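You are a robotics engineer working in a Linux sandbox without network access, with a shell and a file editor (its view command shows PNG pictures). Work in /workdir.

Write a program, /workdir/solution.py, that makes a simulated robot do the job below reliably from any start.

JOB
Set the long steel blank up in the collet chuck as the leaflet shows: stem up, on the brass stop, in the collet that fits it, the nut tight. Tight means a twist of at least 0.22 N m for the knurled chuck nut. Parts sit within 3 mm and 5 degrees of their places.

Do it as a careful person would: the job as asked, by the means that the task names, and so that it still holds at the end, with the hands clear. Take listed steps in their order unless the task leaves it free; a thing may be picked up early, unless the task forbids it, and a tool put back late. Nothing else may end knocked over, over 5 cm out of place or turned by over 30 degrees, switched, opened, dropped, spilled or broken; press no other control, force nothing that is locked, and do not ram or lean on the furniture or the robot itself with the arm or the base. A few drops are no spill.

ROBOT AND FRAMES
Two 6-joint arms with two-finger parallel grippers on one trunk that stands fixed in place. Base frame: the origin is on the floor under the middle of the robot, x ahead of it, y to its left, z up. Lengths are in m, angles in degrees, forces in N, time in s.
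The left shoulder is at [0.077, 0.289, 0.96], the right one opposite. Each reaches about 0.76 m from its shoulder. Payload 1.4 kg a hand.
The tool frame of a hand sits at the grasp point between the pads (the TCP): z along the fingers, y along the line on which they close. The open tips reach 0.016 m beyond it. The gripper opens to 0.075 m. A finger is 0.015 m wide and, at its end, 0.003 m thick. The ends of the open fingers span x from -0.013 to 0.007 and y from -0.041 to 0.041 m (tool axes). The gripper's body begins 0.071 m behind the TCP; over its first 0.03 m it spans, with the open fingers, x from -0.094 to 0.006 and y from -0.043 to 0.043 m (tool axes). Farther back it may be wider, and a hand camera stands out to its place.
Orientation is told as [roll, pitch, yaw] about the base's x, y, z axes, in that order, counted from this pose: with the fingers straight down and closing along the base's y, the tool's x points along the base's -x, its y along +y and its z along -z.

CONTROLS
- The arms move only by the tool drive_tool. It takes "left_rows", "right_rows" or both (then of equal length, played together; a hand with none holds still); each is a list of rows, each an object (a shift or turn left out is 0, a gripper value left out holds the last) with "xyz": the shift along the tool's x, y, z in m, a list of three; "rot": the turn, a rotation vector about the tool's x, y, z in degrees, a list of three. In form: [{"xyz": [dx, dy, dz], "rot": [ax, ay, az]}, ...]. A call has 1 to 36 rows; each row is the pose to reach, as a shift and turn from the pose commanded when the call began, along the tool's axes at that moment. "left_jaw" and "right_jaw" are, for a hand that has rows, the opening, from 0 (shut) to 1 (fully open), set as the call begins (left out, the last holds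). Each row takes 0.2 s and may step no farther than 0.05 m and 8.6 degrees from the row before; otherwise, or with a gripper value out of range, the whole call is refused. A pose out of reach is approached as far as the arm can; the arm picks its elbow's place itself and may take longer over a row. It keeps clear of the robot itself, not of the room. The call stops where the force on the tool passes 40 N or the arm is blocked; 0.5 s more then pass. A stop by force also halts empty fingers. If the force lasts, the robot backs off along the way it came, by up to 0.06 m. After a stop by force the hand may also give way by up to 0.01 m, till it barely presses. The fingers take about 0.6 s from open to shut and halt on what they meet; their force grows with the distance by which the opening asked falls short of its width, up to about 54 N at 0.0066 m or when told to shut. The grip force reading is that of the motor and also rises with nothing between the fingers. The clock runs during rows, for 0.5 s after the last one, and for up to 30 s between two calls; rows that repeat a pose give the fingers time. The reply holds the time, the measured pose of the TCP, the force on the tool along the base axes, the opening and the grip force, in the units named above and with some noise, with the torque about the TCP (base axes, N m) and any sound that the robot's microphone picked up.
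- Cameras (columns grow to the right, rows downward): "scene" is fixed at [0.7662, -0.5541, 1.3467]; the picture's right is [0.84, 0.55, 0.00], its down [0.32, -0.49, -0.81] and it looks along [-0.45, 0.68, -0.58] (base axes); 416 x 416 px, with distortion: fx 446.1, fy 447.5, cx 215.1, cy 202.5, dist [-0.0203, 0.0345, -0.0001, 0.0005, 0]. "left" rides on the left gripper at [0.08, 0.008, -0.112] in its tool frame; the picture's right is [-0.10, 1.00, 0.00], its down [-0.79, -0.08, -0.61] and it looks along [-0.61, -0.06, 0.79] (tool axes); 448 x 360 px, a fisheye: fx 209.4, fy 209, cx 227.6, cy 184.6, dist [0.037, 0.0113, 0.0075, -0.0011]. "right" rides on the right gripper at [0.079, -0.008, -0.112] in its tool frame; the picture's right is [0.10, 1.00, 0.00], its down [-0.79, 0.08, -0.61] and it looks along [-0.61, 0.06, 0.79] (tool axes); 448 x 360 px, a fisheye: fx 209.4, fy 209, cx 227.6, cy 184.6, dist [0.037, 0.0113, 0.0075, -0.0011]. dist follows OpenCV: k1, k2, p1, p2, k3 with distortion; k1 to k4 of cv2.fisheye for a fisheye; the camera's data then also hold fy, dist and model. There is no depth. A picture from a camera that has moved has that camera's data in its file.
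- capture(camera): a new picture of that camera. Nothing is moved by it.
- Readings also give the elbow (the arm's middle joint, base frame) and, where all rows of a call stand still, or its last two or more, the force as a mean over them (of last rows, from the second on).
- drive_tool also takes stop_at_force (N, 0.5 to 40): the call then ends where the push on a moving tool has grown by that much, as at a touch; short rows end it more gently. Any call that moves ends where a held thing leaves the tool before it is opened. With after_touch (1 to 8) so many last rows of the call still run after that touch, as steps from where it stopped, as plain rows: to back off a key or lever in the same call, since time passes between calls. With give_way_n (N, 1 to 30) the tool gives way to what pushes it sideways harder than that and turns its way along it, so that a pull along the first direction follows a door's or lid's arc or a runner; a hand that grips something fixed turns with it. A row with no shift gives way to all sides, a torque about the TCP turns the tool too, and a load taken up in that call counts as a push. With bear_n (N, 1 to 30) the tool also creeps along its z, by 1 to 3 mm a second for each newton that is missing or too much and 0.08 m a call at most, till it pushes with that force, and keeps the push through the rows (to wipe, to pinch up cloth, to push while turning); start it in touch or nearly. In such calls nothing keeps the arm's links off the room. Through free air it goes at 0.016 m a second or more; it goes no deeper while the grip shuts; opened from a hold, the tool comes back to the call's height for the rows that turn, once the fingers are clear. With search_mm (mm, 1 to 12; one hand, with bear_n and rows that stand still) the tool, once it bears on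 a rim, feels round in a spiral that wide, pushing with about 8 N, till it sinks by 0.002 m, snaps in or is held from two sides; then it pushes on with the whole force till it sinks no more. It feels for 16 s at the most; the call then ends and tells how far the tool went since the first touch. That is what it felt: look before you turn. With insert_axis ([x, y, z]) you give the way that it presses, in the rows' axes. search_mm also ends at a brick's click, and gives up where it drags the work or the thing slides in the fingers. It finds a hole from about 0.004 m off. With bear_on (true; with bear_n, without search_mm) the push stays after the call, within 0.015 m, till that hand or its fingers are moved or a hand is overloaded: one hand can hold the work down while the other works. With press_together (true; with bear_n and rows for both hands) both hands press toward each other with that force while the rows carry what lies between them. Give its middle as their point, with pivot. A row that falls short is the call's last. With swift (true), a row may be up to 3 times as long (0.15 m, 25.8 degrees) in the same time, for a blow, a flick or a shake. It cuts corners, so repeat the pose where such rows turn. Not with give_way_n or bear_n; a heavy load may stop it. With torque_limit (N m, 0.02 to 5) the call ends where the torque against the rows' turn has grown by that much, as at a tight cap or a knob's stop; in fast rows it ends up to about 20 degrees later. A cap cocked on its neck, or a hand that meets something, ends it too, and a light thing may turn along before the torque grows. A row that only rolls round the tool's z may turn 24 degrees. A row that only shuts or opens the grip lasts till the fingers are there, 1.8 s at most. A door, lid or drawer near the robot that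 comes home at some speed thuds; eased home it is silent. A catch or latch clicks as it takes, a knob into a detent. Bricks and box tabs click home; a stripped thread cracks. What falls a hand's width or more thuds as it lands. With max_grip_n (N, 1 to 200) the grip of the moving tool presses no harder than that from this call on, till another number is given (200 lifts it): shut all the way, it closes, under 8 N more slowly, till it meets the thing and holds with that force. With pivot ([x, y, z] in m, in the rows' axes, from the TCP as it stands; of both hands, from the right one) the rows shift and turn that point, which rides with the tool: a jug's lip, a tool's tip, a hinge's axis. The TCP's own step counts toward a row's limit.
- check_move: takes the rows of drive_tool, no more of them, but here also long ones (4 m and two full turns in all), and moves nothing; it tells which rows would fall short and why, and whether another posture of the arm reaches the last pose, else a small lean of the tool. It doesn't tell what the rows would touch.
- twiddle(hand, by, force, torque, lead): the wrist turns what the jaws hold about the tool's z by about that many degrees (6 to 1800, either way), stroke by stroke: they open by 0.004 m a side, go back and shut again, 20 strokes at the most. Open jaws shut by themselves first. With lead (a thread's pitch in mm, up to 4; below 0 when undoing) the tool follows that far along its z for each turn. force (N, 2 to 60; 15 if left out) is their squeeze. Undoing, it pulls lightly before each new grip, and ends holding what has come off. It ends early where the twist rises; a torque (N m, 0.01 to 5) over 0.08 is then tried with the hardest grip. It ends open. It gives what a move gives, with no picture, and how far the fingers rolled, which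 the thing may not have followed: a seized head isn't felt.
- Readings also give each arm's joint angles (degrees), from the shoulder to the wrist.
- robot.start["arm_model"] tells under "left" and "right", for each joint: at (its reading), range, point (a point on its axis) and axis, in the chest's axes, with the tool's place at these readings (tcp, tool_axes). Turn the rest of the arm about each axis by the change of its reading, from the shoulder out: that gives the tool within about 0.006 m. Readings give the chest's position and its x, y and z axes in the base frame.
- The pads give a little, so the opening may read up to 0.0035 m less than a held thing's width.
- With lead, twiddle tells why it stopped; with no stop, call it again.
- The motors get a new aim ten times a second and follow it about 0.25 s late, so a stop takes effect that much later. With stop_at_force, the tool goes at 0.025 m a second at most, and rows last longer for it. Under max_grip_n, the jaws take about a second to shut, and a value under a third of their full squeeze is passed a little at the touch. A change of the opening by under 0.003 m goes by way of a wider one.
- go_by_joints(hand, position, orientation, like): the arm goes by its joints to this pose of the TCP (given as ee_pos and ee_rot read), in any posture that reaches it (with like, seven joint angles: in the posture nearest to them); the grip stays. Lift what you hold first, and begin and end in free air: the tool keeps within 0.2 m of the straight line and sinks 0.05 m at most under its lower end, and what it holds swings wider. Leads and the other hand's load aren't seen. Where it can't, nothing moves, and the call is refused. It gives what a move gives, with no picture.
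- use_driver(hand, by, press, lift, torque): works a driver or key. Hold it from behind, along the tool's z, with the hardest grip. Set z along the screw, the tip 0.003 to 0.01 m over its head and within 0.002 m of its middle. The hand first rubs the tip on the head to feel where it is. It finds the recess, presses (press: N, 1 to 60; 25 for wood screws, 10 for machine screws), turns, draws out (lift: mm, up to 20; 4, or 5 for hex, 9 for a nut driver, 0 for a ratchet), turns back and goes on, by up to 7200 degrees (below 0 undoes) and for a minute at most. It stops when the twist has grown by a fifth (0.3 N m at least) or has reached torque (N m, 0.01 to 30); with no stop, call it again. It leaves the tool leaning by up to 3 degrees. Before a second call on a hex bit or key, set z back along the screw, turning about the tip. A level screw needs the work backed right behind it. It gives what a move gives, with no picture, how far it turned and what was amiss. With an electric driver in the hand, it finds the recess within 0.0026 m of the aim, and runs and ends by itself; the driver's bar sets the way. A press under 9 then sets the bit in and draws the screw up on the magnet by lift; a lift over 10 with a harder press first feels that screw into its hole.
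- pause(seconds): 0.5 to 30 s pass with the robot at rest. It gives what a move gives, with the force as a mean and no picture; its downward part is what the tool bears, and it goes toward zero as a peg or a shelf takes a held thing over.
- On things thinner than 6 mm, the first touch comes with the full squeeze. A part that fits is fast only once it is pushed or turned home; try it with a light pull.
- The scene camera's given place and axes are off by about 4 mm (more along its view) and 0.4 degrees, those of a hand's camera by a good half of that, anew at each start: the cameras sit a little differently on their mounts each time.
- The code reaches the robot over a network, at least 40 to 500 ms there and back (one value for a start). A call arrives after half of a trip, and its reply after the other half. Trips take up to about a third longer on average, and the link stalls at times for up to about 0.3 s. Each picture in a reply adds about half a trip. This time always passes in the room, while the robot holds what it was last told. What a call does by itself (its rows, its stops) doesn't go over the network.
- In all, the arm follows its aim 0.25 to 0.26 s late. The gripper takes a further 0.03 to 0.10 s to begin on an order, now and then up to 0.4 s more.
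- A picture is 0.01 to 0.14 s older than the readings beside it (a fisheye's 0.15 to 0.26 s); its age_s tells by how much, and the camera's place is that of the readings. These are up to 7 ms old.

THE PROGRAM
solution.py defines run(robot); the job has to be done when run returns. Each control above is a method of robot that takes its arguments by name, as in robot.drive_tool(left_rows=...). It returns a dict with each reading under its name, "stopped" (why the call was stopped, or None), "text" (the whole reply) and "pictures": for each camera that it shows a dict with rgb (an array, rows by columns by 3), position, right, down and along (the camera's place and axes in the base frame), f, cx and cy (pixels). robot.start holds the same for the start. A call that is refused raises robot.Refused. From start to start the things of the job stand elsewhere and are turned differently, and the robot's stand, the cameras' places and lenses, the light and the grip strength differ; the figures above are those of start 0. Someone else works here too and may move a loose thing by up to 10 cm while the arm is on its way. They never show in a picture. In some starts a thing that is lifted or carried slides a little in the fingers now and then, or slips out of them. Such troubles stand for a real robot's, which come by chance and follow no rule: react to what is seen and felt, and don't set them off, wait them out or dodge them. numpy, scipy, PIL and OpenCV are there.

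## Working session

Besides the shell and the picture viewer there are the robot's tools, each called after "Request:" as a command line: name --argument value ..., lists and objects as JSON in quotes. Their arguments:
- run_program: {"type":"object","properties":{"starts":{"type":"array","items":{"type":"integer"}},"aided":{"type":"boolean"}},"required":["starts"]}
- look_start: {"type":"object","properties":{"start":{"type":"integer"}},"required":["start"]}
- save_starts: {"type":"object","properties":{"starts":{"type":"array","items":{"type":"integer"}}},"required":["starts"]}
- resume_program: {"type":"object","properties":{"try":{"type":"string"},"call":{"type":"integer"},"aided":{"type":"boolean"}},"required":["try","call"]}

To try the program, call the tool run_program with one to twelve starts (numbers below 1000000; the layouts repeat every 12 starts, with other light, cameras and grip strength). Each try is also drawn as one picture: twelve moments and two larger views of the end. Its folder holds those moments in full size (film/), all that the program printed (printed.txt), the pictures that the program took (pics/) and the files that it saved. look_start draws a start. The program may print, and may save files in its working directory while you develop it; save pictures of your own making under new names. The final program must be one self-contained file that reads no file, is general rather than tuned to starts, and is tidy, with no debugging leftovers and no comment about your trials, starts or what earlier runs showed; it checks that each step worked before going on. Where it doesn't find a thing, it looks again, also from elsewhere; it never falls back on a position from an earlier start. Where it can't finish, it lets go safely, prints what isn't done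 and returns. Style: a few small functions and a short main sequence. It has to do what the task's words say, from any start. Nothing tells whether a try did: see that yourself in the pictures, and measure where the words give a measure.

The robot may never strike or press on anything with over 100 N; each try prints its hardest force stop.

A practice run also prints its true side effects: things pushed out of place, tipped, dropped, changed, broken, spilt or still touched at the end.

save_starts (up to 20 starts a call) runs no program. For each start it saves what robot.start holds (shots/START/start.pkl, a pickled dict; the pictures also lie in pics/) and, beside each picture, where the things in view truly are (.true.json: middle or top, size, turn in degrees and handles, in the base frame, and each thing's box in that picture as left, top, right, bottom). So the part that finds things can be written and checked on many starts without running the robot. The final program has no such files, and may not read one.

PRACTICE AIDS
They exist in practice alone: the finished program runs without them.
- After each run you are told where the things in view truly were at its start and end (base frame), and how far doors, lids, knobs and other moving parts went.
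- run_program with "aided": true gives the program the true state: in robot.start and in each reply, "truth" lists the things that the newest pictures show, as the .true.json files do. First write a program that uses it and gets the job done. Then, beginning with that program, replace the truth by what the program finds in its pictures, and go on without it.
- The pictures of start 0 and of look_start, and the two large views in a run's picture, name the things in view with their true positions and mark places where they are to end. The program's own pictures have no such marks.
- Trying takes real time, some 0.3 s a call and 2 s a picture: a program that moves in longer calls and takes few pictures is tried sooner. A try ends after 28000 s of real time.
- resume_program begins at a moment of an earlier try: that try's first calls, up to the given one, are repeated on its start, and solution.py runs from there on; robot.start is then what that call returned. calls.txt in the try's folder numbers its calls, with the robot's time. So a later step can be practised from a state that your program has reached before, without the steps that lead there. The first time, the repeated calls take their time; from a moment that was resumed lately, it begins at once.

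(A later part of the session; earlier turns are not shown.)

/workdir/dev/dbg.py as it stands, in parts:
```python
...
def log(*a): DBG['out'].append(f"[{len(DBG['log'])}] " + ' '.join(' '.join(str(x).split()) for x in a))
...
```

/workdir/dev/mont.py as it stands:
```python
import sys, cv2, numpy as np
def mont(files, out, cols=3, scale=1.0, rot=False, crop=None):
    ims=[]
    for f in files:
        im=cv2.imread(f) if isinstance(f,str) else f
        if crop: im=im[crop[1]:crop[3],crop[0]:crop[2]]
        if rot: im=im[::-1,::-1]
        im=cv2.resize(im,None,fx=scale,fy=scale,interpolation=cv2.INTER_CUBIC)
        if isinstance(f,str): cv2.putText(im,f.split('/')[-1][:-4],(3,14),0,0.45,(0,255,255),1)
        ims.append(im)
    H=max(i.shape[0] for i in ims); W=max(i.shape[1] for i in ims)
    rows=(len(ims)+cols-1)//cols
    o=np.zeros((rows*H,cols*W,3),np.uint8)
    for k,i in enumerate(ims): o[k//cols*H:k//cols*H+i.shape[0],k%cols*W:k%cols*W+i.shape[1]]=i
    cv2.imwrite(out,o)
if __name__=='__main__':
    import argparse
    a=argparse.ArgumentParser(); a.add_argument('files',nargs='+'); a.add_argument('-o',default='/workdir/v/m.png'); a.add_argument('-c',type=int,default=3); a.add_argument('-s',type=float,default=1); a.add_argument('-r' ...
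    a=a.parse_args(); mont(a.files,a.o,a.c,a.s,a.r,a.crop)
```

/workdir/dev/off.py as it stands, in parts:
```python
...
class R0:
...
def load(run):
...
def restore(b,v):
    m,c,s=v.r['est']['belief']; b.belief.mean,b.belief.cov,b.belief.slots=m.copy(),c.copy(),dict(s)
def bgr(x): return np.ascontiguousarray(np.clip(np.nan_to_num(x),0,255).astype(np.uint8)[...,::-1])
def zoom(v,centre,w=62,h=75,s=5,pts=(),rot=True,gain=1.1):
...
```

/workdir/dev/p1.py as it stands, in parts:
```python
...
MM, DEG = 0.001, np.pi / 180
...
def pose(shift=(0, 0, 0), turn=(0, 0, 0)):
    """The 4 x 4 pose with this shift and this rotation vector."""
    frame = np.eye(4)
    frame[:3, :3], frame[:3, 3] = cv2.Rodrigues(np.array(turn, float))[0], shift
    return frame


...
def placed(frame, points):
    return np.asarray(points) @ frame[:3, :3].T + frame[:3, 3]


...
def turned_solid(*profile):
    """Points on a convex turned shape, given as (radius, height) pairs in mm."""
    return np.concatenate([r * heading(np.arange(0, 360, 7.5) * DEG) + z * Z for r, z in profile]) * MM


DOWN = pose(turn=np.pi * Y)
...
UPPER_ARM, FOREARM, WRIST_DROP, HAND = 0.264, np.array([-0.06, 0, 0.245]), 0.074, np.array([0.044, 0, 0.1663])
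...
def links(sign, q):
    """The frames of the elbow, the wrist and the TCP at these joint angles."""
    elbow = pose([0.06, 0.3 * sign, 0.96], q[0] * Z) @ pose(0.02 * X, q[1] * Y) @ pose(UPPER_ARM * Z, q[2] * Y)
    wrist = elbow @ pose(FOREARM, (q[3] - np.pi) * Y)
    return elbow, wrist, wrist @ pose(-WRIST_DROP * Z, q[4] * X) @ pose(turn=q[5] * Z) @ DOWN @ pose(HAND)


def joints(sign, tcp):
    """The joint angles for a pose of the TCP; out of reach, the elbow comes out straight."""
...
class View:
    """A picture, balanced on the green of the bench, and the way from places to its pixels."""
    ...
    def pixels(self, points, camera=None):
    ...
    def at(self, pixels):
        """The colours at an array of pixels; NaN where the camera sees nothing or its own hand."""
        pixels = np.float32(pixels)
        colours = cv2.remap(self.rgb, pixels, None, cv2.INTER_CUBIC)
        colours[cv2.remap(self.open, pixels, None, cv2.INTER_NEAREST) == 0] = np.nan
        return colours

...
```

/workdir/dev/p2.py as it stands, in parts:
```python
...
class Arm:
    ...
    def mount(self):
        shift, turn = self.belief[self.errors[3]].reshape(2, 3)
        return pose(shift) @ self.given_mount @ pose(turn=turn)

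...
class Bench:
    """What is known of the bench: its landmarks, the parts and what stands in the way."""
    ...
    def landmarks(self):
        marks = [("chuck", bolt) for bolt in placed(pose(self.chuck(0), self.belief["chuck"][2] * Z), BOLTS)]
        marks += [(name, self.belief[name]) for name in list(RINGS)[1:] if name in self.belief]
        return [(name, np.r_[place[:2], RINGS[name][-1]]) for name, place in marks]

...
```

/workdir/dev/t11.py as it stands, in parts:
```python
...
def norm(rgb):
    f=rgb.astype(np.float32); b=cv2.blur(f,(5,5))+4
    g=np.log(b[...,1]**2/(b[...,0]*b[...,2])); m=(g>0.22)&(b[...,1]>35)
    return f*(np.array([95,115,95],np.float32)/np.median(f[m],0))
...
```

```bash
cd /workdir/dev; cat > t15.py <<'E'
from off import *
from scipy.optimize import least_squares
import copy
def torque(sign,q):
    # gravity torque shapes by numeric derivative of the heights of elbow, wrist and hand
    def U(q):
        e,w,t=links(sign,q); return 1.2*e[2,3]+0.9*w[2,3]+1.0*placed(t,[-.044,0,-.11])[2]
    return np.array([-(U(q+1e-5*d)-U(q))/1e-5 for d in np.eye(6)])*9.81
for run in ('011_start10','011_start8'):
    b,V,L=load(run); V=[v for v in V if 'seen' in v.r and 'dq' in v.r]; restore(b,V[-1]); arm=V[0].arm
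    marks=b.landmarks(); P0=np.array([p for _,p in marks]); print(run,len(V),[(n,(p*1000).round(1)) for n,p in marks[4:]])
    qm=np.mean([v.q for v in V],0)
    for v in V: v.tq=torque(1,v.q)
    feats={'off':lambda v:np.ones(6),'dir':lambda v:np.sign(v.r['dq']),'scale':lambda v:v.q-qm,'tq':lambda v:v.tq,'sgn':lambda v:np.tanh(v.tq/.1)*[0,0,0,1,1,1],'sin':lambda v:np.sin(v.q),'cos':lambda v:np.cos(v.q),'sin2':lambda v:np.sin(2*v.q),'cos2':lambda v:np.cos(2*v.q)}
    for use in (['off'],['off','dir'],['off','dir','scale'],['off','dir','tq'],['off','dir','tq','sgn'],['off','dir','tq','sgn','scale'],['off','dir','tq','sgn','scale','sin2','cos2']):
        F=np.array([[feats[u](v) for u in use] for v in V]); n=6*len(use)
        def res(x):
            A=x[:n].reshape(-1,6); M=arm.mount()@pose(x[n:n+3],x[n+3:n+6]); P=P0+x[n+6:].reshape(-1,3); r=[]
            for v,f in zip(V,F):
                _,idx,px=v.r['seen']; r.append((v.pixels(P[idx],links(1,v.q+(A*f).sum(0))[2]@M)-px).ravel())
            return np.concatenate(r+[x[:n]/.1,x[n:n+6]/.01,x[n+6:].reshape(-1,3)[:4,2]/.002])
        o=least_squares(res,np.zeros(n+6+P0.size),loss='soft_l1',f_scale=.5,x_scale=.01,max_nfev=15)
        r=o.fun[:-(n+10)]; print(' ',use,'rms',np.sqrt((r**2).mean()).round(2),'med',np.median(abs(r)).round(2))
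        if len(use) in(2,5):
            for u,a in zip(use,o.x[:n].reshape(-1,6)): print('     ',u,a/DEG)
            print('     mount',o.x[n:n+6]*1000,'P',((P0+o.x[n+6:].reshape(-1,3))*1000).round(1).tolist())
E
python t15.py
```

```text
011_start10 90 [('blue ring', array([368.6, 205.1, 766. ])), ('collet seat', array([324.6, 162.1, 737.3])), ('stop seat', array([538.8,   0.6, 734.5]))]
  ['off'] rms 0.5 med 0.35
  ['off', 'dir'] rms 0.27 med 0.14
      off [ 0.    0.21  0.43 -1.63  0.65 -5.15]
      dir [-0.12 -0.04 -0.01 -0.   -0.04 -0.01]
     mount [ 0.13  2.43 -4.79 -1.15  0.08  0.6 ] P [[449.8, 6.0, 731.4], [391.7, 64.6, 731.2], [344.4, 17.7, 732.1], [402.6, -40.9, 732.0], [366.7, 209.0, 765.4], [322.1, 164.4, 736.0], [541.1, 4.7, 733.3]]
  ['off', 'dir', 'scale'] rms 0.24 med 0.12
  ['off', 'dir', 'tq'] rms 0.25 med 0.13
  ['off', 'dir', 'tq', 'sgn'] rms 0.2 med 0.12
  ['off', 'dir', 'tq', 'sgn', 'scale'] rms 0.2 med 0.12
      off [ 0.   -1.87  1.45 -0.9   0.63 -5.18]
      dir [-0.12 -0.03 -0.   -0.   -0.04 -0.01]
      tq [ 0.    0.21 -0.13  0.07  1.08 -0.  ]
      sgn [ 0.    0.   -0.    0.11  0.1   0.  ]
      scale [ 0.11 -1.05 -0.44 -0.47  0.21 -0.02]
     mount [ 0.19  1.29 -0.6  -2.34 -0.3   0.16] P [[442.8, 11.1, 731.0], [385.7, 68.7, 732.1], [339.2, 22.6, 733.2], [396.4, -35.0, 731.9], [361.6, 210.5, 767.1], [317.4, 166.8, 738.5], [532.7, 9.7, 731.7]]
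  ['off', 'dir', 'tq', 'sgn', 'scale', 'sin2', 'cos2'] rms 0.18 med 0.11
011_start8 90 [('blue ring', array([357.9, 200.3, 766. ])), ('collet seat', array([314.4, 156.7, 737.3])), ('stop seat', array([511.8, -61.2, 734.5]))]
  ['off'] rms 0.51 med 0.35
  ['off', 'dir'] rms 0.25 med 0.13
      off [ 0.    0.88  0.28  0.91 -1.62  1.55]
      dir [-0.13 -0.03 -0.01 -0.01 -0.03 -0.  ]
     mount [ 0.24  3.3  -4.49  2.45 -1.69 -1.65] P [[332.4, 6.2, 732.5], [390.3, -52.6, 732.2], [437.5, -5.8, 731.2], [379.7, 52.9, 731.2], [355.4, 197.5, 765.2], [310.5, 153.0, 736.3], [510.2, -67.1, 733.5]]
  ['off', 'dir', 'scale'] rms 0.22 med 0.12
  ['off', 'dir', 'tq'] rms 0.22 med 0.12
  ['off', 'dir', 'tq', 'sgn'] rms 0.18 med 0.11
  ['off', 'dir', 'tq', 'sgn', 'scale'] rms 0.18 med 0.11
      off [ 0.   -0.14  0.42  1.23 -1.62  1.59]
      dir [-0.13 -0.02 -0.   -0.01 -0.03 -0.01]
      tq [-0.    0.05  0.04  0.15  0.1   0.  ]
      sgn [ 0.   -0.    0.    0.14  0.16  0.  ]
      scale [ 0.11  0.02 -0.08 -0.14  0.01 -0.03]
     mount [ 0.31  1.32 -1.4   1.02 -2.29 -1.05] P [[330.1, 8.3, 732.9], [387.6, -50.1, 732.5], [434.7, -3.8, 731.1], [377.1, 54.7, 731.5], [353.0, 198.2, 765.6], [308.4, 154.0, 737.1], [507.0, -64.8, 733.0]]
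  ['off', 'dir', 'tq', 'sgn', 'scale', 'sin2', 'cos2'] rms 0.18 med 0.11
```

```bash
cd /workdir/dev; cat > t15.py <<'E'
from off import *
from scipy.optimize import least_squares
def levers(q,com):
    e,w,t=links(1,q); c=placed(t,com); j5=placed(w,-WRIST_DROP*Z)
    return np.array([np.cross(c-p,-Z)@a for p,a in ((w[:3,3],w[:3,1]),(j5,w[:3,0]),(j5,-t[:3,2]))])
for run in ('011_start10','011_start8'):
    b,V,L=load(run); V0=[v for v in V if 'est' in v.r]; restore(b,V0[7]); arm=V0[0].arm; M0=arm.mount(); print(b.belief['left mount']*1000)
    V=[v for v in V if 'seen' in v.r and 'dq' in v.r]; restore(b,V[-1]); print(b.belief['left mount']*1000)
    marks=b.landmarks(); P0=np.array([p for _,p in marks])
    def err(v,x):
        d=np.sign(v.r['dq']); e=x[:6].copy(); e[1:4]+=x[6:9]*np.sin(np.cumsum(v.q[1:4])); e[:3]+=x[9:12]*d[:3]
        e[3:]+=x[12]*np.tanh((levers(v.q,[-.044+x[13],x[14],-.11])-x[15]*d[3:])/(.005+x[16])); return e
    n=17
    def res(x):
        M=M0@pose(x[n:n+3],x[n+3:n+6]); P=P0+x[n+6:].reshape(-1,3); r=[]
        for v in V:
            _,idx,px=v.r['seen']; r.append((v.pixels(P[idx],links(1,v.q+err(v,x))[2]@M)-px).ravel())
        return np.concatenate(r+[x[:n]/.1,x[n:n+6]/.01,x[n+6:].reshape(-1,3)[:4,2]/.002])
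    x=np.zeros(n+6+P0.size); x[12]=.002
    o=least_squares(res,x,loss='soft_l1',f_scale=.5,x_scale=.01,max_nfev=25)
    r=o.fun[:-(n+10)]; print(' rms',np.sqrt((r**2).mean()).round(2),'med',np.median(abs(r)).round(2)); x=o.x
    print('off',x[:6]/DEG,'sag',x[6:9]/DEG,'dir',(x[9:12]/DEG).round(3).tolist(),'b',x[12]/DEG,'com,fr,w',x[13:17]*1000)
    print('     mount',M0[:3,:3]@x[n:n+3]*1000,x[n+3:n+6]*1000,'P',((P0+o.x[n+6:].reshape(-1,3))*1000).round(1).tolist())
E
python t15.py; grep -h "chest" /workdir/runs/011_start8/printed.txt | head -2; python -c "
import pickle,numpy as np
for i in range(0,24,2):
    s=pickle.load(open(f'/workdir/shots/{i}/start.pkl','rb')); print(i,s['chest position'],s['chest axes'][0],end='; ')"
```

```text
[-0.51 -0.14 -1.52  3.57  3.24  5.36]
[-0.45 -0.4  -1.17  2.29  5.01  5.62]
 rms 0.2 med 0.13
off [-0.   -0.3   0.39 -1.55  0.65 -5.14] sag [0.43 0.43 0.13] dir [-0.125, -0.023, -0.001] b 0.17403781890749936 com,fr,w [-10.36   0.57   2.72   8.65]
     mount [ 0.04 -0.08 -3.01] [-3.72  1.39  1.66] P [[447.3, 7.6, 731.6], [389.6, 65.9, 731.8], [342.7, 19.4, 732.7], [400.4, -38.9, 732.4], [365.0, 209.4, 766.0], [320.6, 165.0, 736.9], [538.1, 6.4, 733.2]]
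[-4.3   0.36  2.87  3.07  0.43  2.92]
[-4.24  0.29  3.12  1.94  0.92  3.11]
 rms 0.18 med 0.11
off [ 0.    0.2   0.35  0.95 -1.63  1.54] sag [0.36 0.29 0.3 ] dir [-0.132, -0.018, -0.002] b 0.12761072468191442 com,fr,w [ 1.88 -0.77  2.17  2.93]
     mount [ 0.19  0.01 -2.44] [-0.3  -1.12 -1.18] P [[331.1, 7.3, 732.8], [388.8, -51.3, 732.6], [436.0, -4.9, 731.3], [378.3, 53.8, 731.4], [354.1, 197.7, 765.2], [309.5, 153.3, 736.5], [508.2, -65.8, 733.9]]
0 [0.0, -0.0, 0.96] [1.0, -0.0002, 0.0]; 2 [0.0001, 0.0001, 0.9599] [1.0, -0.0002, 0.0]; 4 [-0.0001, 0.0, 0.9599] [1.0, 0.0, 0.0]; 6 [-0.0001, -0.0001, 0.9601] [1.0, 0.0, 0.0]; 8 [0.0001, 0.0001, 0.96] [1.0, -0.0002, 0.0]; 10 [0.0002, 0.0, 0.96] [1.0, -0.0002, 0.0]; 12 [-0.0001, 0.0001, 0.9599] [1.0, -0.0002, 0.0]; 14 [0.0, 0.0, 0.9599] [1.0, -0.0002, 0.0]; 16 [-0.0002, -0.0, 0.9601] [1.0, 0.0, 0.0]; 18 [0.0001, 0.0001, 0.9601] [1.0, -0.0002, 0.0]; 20 [0.0001, -0.0002, 0.9598] [1.0, 0.0, 0.0]; 22 [-0.0, 0.0, 0.9601] [1.0, -0.0002, 0.0]; 
```

```bash
cd /workdir/dev; cat > t14.py <<'E'
from off import *
b,V,L=load('011_start10'); tiles=[]
W=[v for v in V if 'est' in v.r]; restore(b,W[-1]); c=np.array([.5660,.0545,.72]); sc=[]
for v in W:
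    restore(b,v); px=v.pixels(c+np.array([[0,0,.01],[0,0,.05],[0,0,.1]]))
    sc.append(norm(px[0]-px[2])*np.isfinite(v.at(px[None])).all())
for k in np.argsort(sc)[::-1][:12:3]:
    v=W[k]; restore(b,v)
    tiles.append(zoom(v,c+.05*Z,30,50,8,pts=[c+turned_solid((9.5,25),(9.5,10))[::3],c+turned_solid((6,75))[::4],c+turned_solid((3,95))[::6]]))
mont(tiles,'/workdir/v/m.png',4,1)
E
python t14.py
```

```text
(no output)
```

View /workdir/v/m.png

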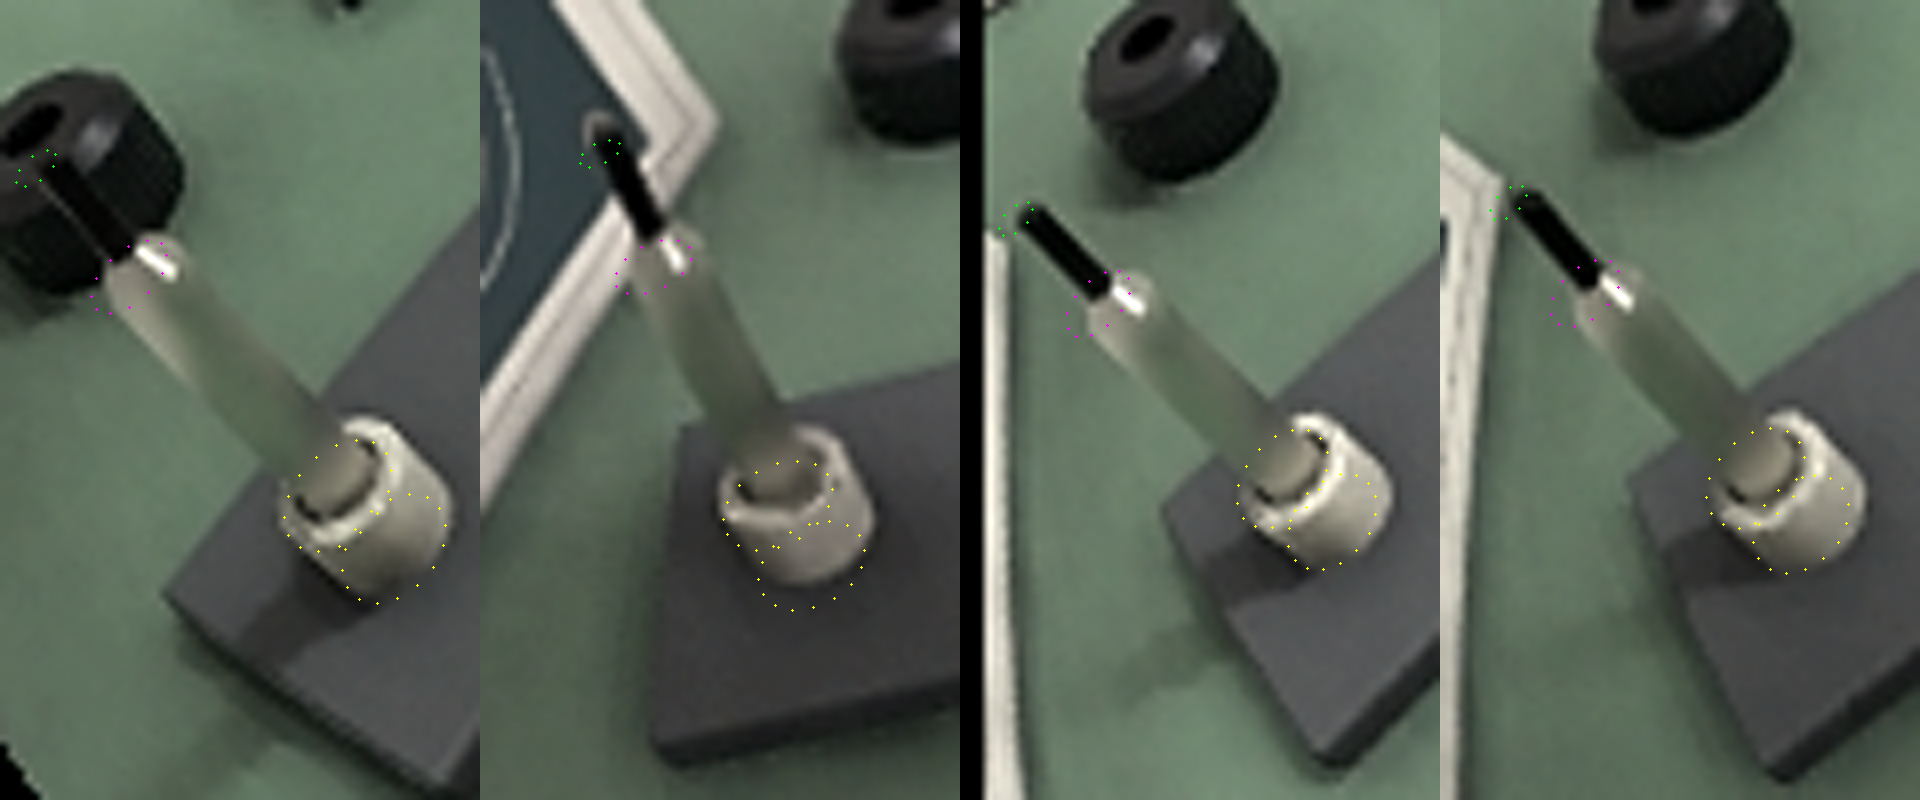

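```bash
cd /workdir/dev; cat > t16.py <<'E'
from off import *
# colour statistics of the parts in the scene and hand views, by the true boxes
import json
rows={}
for i in range(0,48):
    s=pickle.load(open(f'/workdir/shots/{i}/start.pkl','rb')); b=Bench(R0(s))
    for c,arm in (('scene',None),('left',b.arms[0]),('right',b.arms[1])):
        v=View(s['pictures'][c],arm); T=json.load(open(glob.glob(f'/workdir/shots/{i}/pics/*{c}.true.json')[0]))
        T=T if isinstance(T,list) else T['things']
        for t in T:
            if t['name'] in('depth stop','red-ringed collet','knurled chuck nut','yellow-ringed collet','round nozzle'):
                k=[k for k in t if 'box' in k][0]; l,tp,r,bt=t[k]; cx,cy=(l+r)//2,(tp+bt)//2
                im=cv2.copyMakeBorder(bgr(v.rgb),30,30,30,30,0)[int(cy)+30-16:int(cy)+30+16,int(cx)+30-16:int(cx)+30+16]
                if im.shape[:2]==(32,32) and v.open[min(int(cy),v.open.shape[0]-1),min(int(cx),v.open.shape[1]-1)]: rows.setdefault((t['name'],c=='scene'),[]).append(im)
tiles=[]
for k in sorted(rows):
    r=rows[k]; r=[r[int(j)] for j in np.linspace(0,len(r)-1,20)]; tiles+=r
mont(tiles,'/workdir/v/m.png',20,2.8)
E
python t16.py
```

```text
Traceback (most recent call last):
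  File "/workdir/dev/t16.py", line 12, in <module>
    k=[k for k in t if 'box' in k][0]; l,tp,r,bt=t[k]; cx,cy=(l+r)//2,(tp+bt)//2
      ~~~~~~~~~~~~~~~~~~~~~~~~~~~~^^^
IndexError: list index out of range
```

View /workdir/v/m.png

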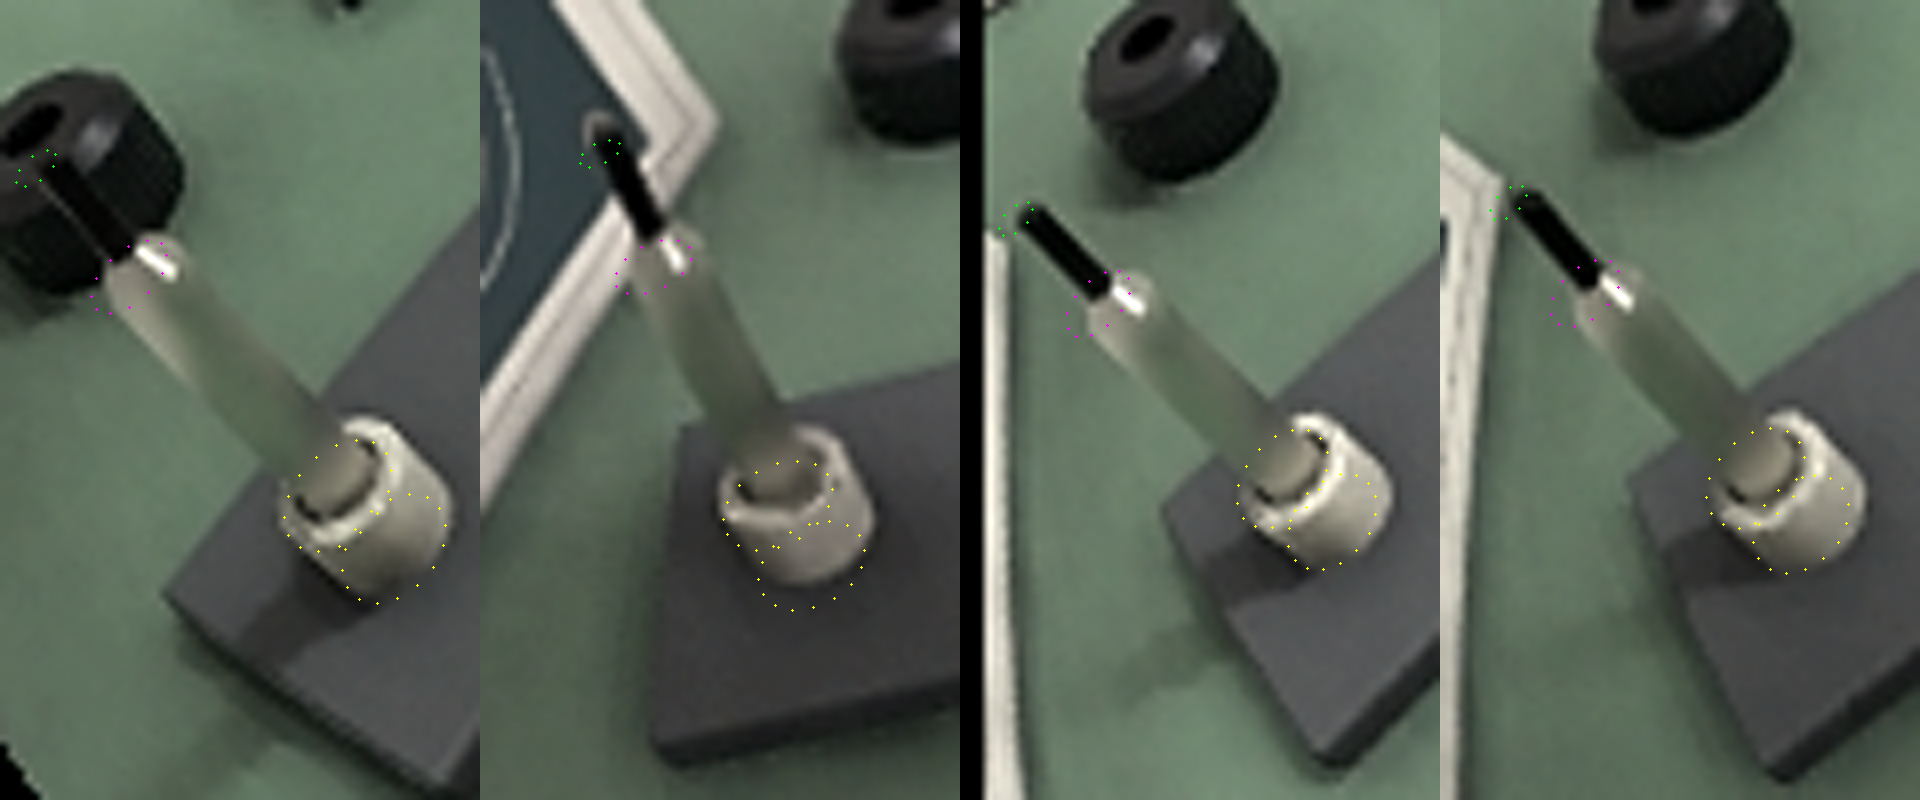

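```bash
cd /workdir/dev; head -c 400 ../shots/0/pics/*scene.true.json | tr -d ' \n'; sed -i "s/k=\[k for k in t if 'box' in k\]\[0\]/k=[k for k in t if isinstance(t[k],list) and len(t[k])==4][0]/" t16.py; rm ../v/m.png; python t16.py
```

```text
{"time_s":0.0,"things":[{"name":"depthstop","centre":[0.583,-0.093,0.735],"size":[0.017,0.017,0.03],"yaw":144.0,"tilt":0,"foot_top_z":[0.72,0.75],"box":[269,322,281,341]},{"name":"red-ringedcollet","centre":[0.455,0.123,0.738],"size":[0.026,0.026,0.036],"yaw":-141.0,"tilt":0,"foot_top_z":[0.72,0.756],"box":[263,224,275,243]},{"name":"longsteelblaTraceback (most recent call last):
  File "/workdir/dev/t16.py", line 12, in <module>
    k=[k for k in t if isinstance(t[k],list) and len(t[k])==4][0]; l,tp,r,bt=t[k]; cx,cy=(l+r)//2,(tp+bt)//2
      ~~~~~~~~~~~~~~~~~~~~~~~~~~~~~~~~~~~~~~~~~~~~~~~~~~~~~~~~^^^
IndexError: list index out of range
```

View /workdir/v/m.png

```text
The path /workdir/v/m.png does not exist. Please provide a valid path.
```

```bash
cd /workdir/dev; sed -i "s/if t\['name'\] in(/if 'box' in t and t['name'] in(/" t16.py; python t16.py
```

```text
(no output)
```

View /workdir/v/m.png

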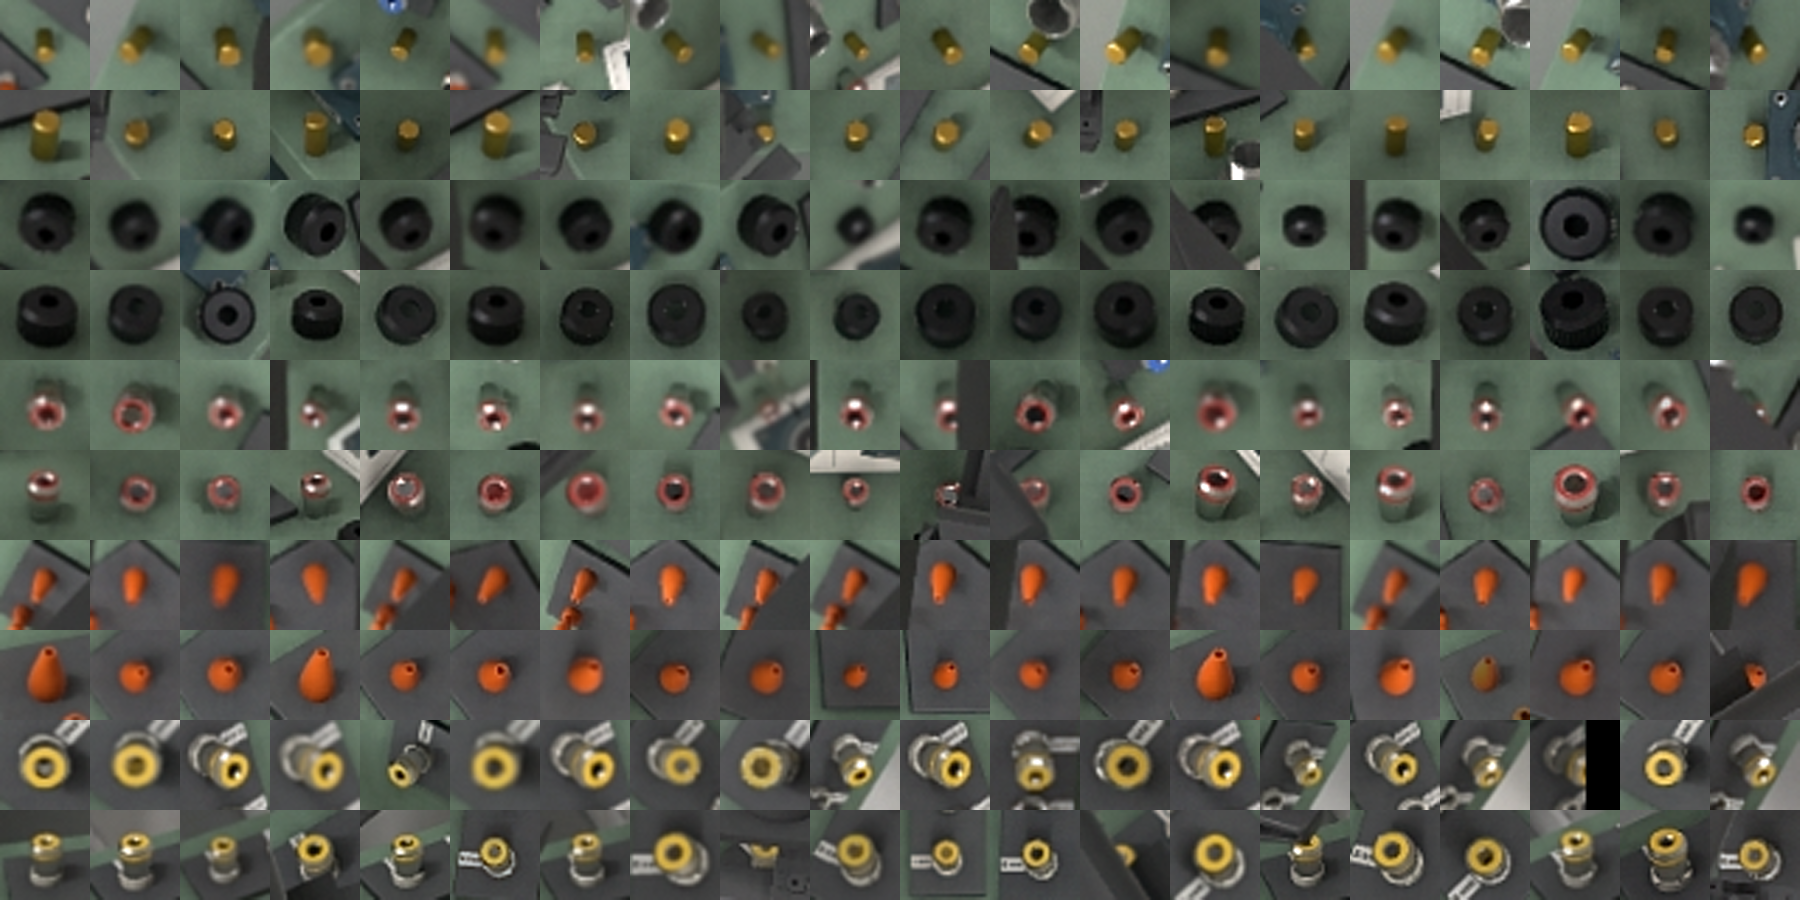

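```bash
cd /workdir/dev; cat > t17.py <<'E'
from off import *
def rd(r,side='left'): return pose(r[side+'_ee_pos'],Rotation.from_euler('xyz',r[side+'_ee_rot'],degrees=True).as_rotvec())@DOWN
for run in ('011_start10','011_start8'):
    start,L=pickle.load(open(f'/workdir/runs/{run}/log.pkl','rb')); prev=rd(start); cmd=prev; D=[]
    for i,(n,kw,r) in enumerate(L):
        if n=='drive_tool' and 'left_rows' in kw:
            w=kw['left_rows'][-1]; st=pose(w['xyz'],np.array(w['rot'])*DEG); want=prev@st; cmd=cmd@st
            if L[i+1][0]=='pause' and len(kw['left_rows'])<5:
                now=rd(L[i+1][2]); D.append((joints(1,now)-joints(1,prev),joints(1,want)-joints(1,now),joints(1,cmd)-joints(1,now),joints(1,now)-joints(1,rd(r))))
        if 'left_ee_pos' in r: prev=rd(r)
    D=np.array(D)/DEG
    print(run,'miss*dir first',(D[0::2,1]*np.sign(D[0::2,0])).mean(0),'second',(D[1::2,1]*np.sign(D[1::2,0])).mean(0),(D[1::2,1]*np.sign(D[1::2,0])).std(0),'creep',(D[:,3]*np.sign(D[:,0])).mean(0),D[:,3].std(0))
    print(D[:8,2]);print(np.sign(D[:8,0])); print(D[-4:,2])
E
python t17.py; grep -c '!' ../runs/011_start8/out.txt;  grep '!' ../runs/011_start8/out.txt | head -3
```

```text
011_start10 miss*dir first [0.07 0.19 0.09 0.22 0.38 0.32] second [0.03 0.09 0.05 0.07 0.27 0.22] [0.1  0.23 0.29 0.29 0.2  0.21] creep [ 0.01  0.02  0.01  0.03 -0.    0.  ] [0.03 0.07 0.12 0.11 0.07 0.06]
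[[-0.11  0.3  -0.59  0.29 -0.07 -0.11]
 [-0.04  0.2  -0.32  0.18 -0.29 -0.27]
 [ 0.03  0.37 -0.54  0.18  0.19  0.06]
 [-0.03 -0.11  0.07 -0.15  0.3  -0.18]
 [ 0.05  0.2  -0.29  0.35 -0.14  0.01]
 [-0.11 -0.26  0.26 -0.22 -0.05  0.36]
 [-0.12  0.16 -0.15  0.17  0.25  0.04]
 [ 0.16  0.33 -0.16  0.07 -0.38 -0.25]]
[[-1.  1. -1.  1. -1. -1.]
 [-1. -1.  1.  1. -1. -1.]
 [ 1.  1. -1. -1.  1.  1.]
 [-1. -1.  1. -1.  1. -1.]
 [ 1.  1. -1.  1. -1.  1.]
 [ 1. -1.  1. -1. -1.  1.]
 [-1.  1. -1.  1.  1. -1.]
 [ 1.  1.  1. -1. -1. -1.]]
[[-0.11  0.08 -0.21  0.06 -0.18 -0.33]
 [-0.14 -0.02  0.01 -0.02  0.13  0.18]
 [-0.09  0.24 -0.29  0.15  0.09 -0.23]
 [-0.14 -0.03 -0.23  0.04 -0.03 -0.06]]
011_start8 miss*dir first [ 0.07  0.2  -0.01  0.14  0.31  0.3 ] second [0.04 0.04 0.03 0.06 0.22 0.15] [0.11 0.18 0.25 0.25 0.18 0.25] creep [ 0.01  0.01  0.01  0.03 -0.01  0.  ] [0.04 0.06 0.11 0.09 0.05 0.04]
[[-0.16  0.13 -0.21  0.26  0.09 -0.13]
 [-0.09 -0.05 -0.13  0.03 -0.05 -0.1 ]
 [-0.06 -0.01  0.01 -0.23  0.42  0.53]
 [-0.14 -0.03 -0.32  0.32  0.34 -0.16]
 [ 0.03  0.09 -0.17  0.19 -0.27  0.03]
 [ 0.03 -0.02 -0.18  0.19 -0.13  0.33]
 [-0.02  0.1  -0.22  0.34  0.17 -0.  ]
 [ 0.11 -0.06  0.18 -0.24 -0.21 -0.11]]
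[[-1.  1. -1.  1. -1. -1.]
 [-1. -1.  1.  1. -1. -1.]
 [ 1.  1. -1. -1.  1.  1.]
 [-1. -1.  1. -1.  1. -1.]
 [ 1.  1. -1.  1. -1.  1.]
 [ 1. -1.  1. -1. -1.  1.]
 [-1.  1. -1.  1.  1. -1.]
 [ 1.  1.  1. -1. -1. -1.]]
[[-0.06  0.02 -0.37  0.26 -0.27  0.09]
 [-0.11  0.1  -0.18  0.22  0.04  0.37]
 [-0.09 -0.14  0.01  0.08  0.16  0.05]
 [ 0.07  0.14 -0.38  0.22 -0.34  0.19]]
0
```

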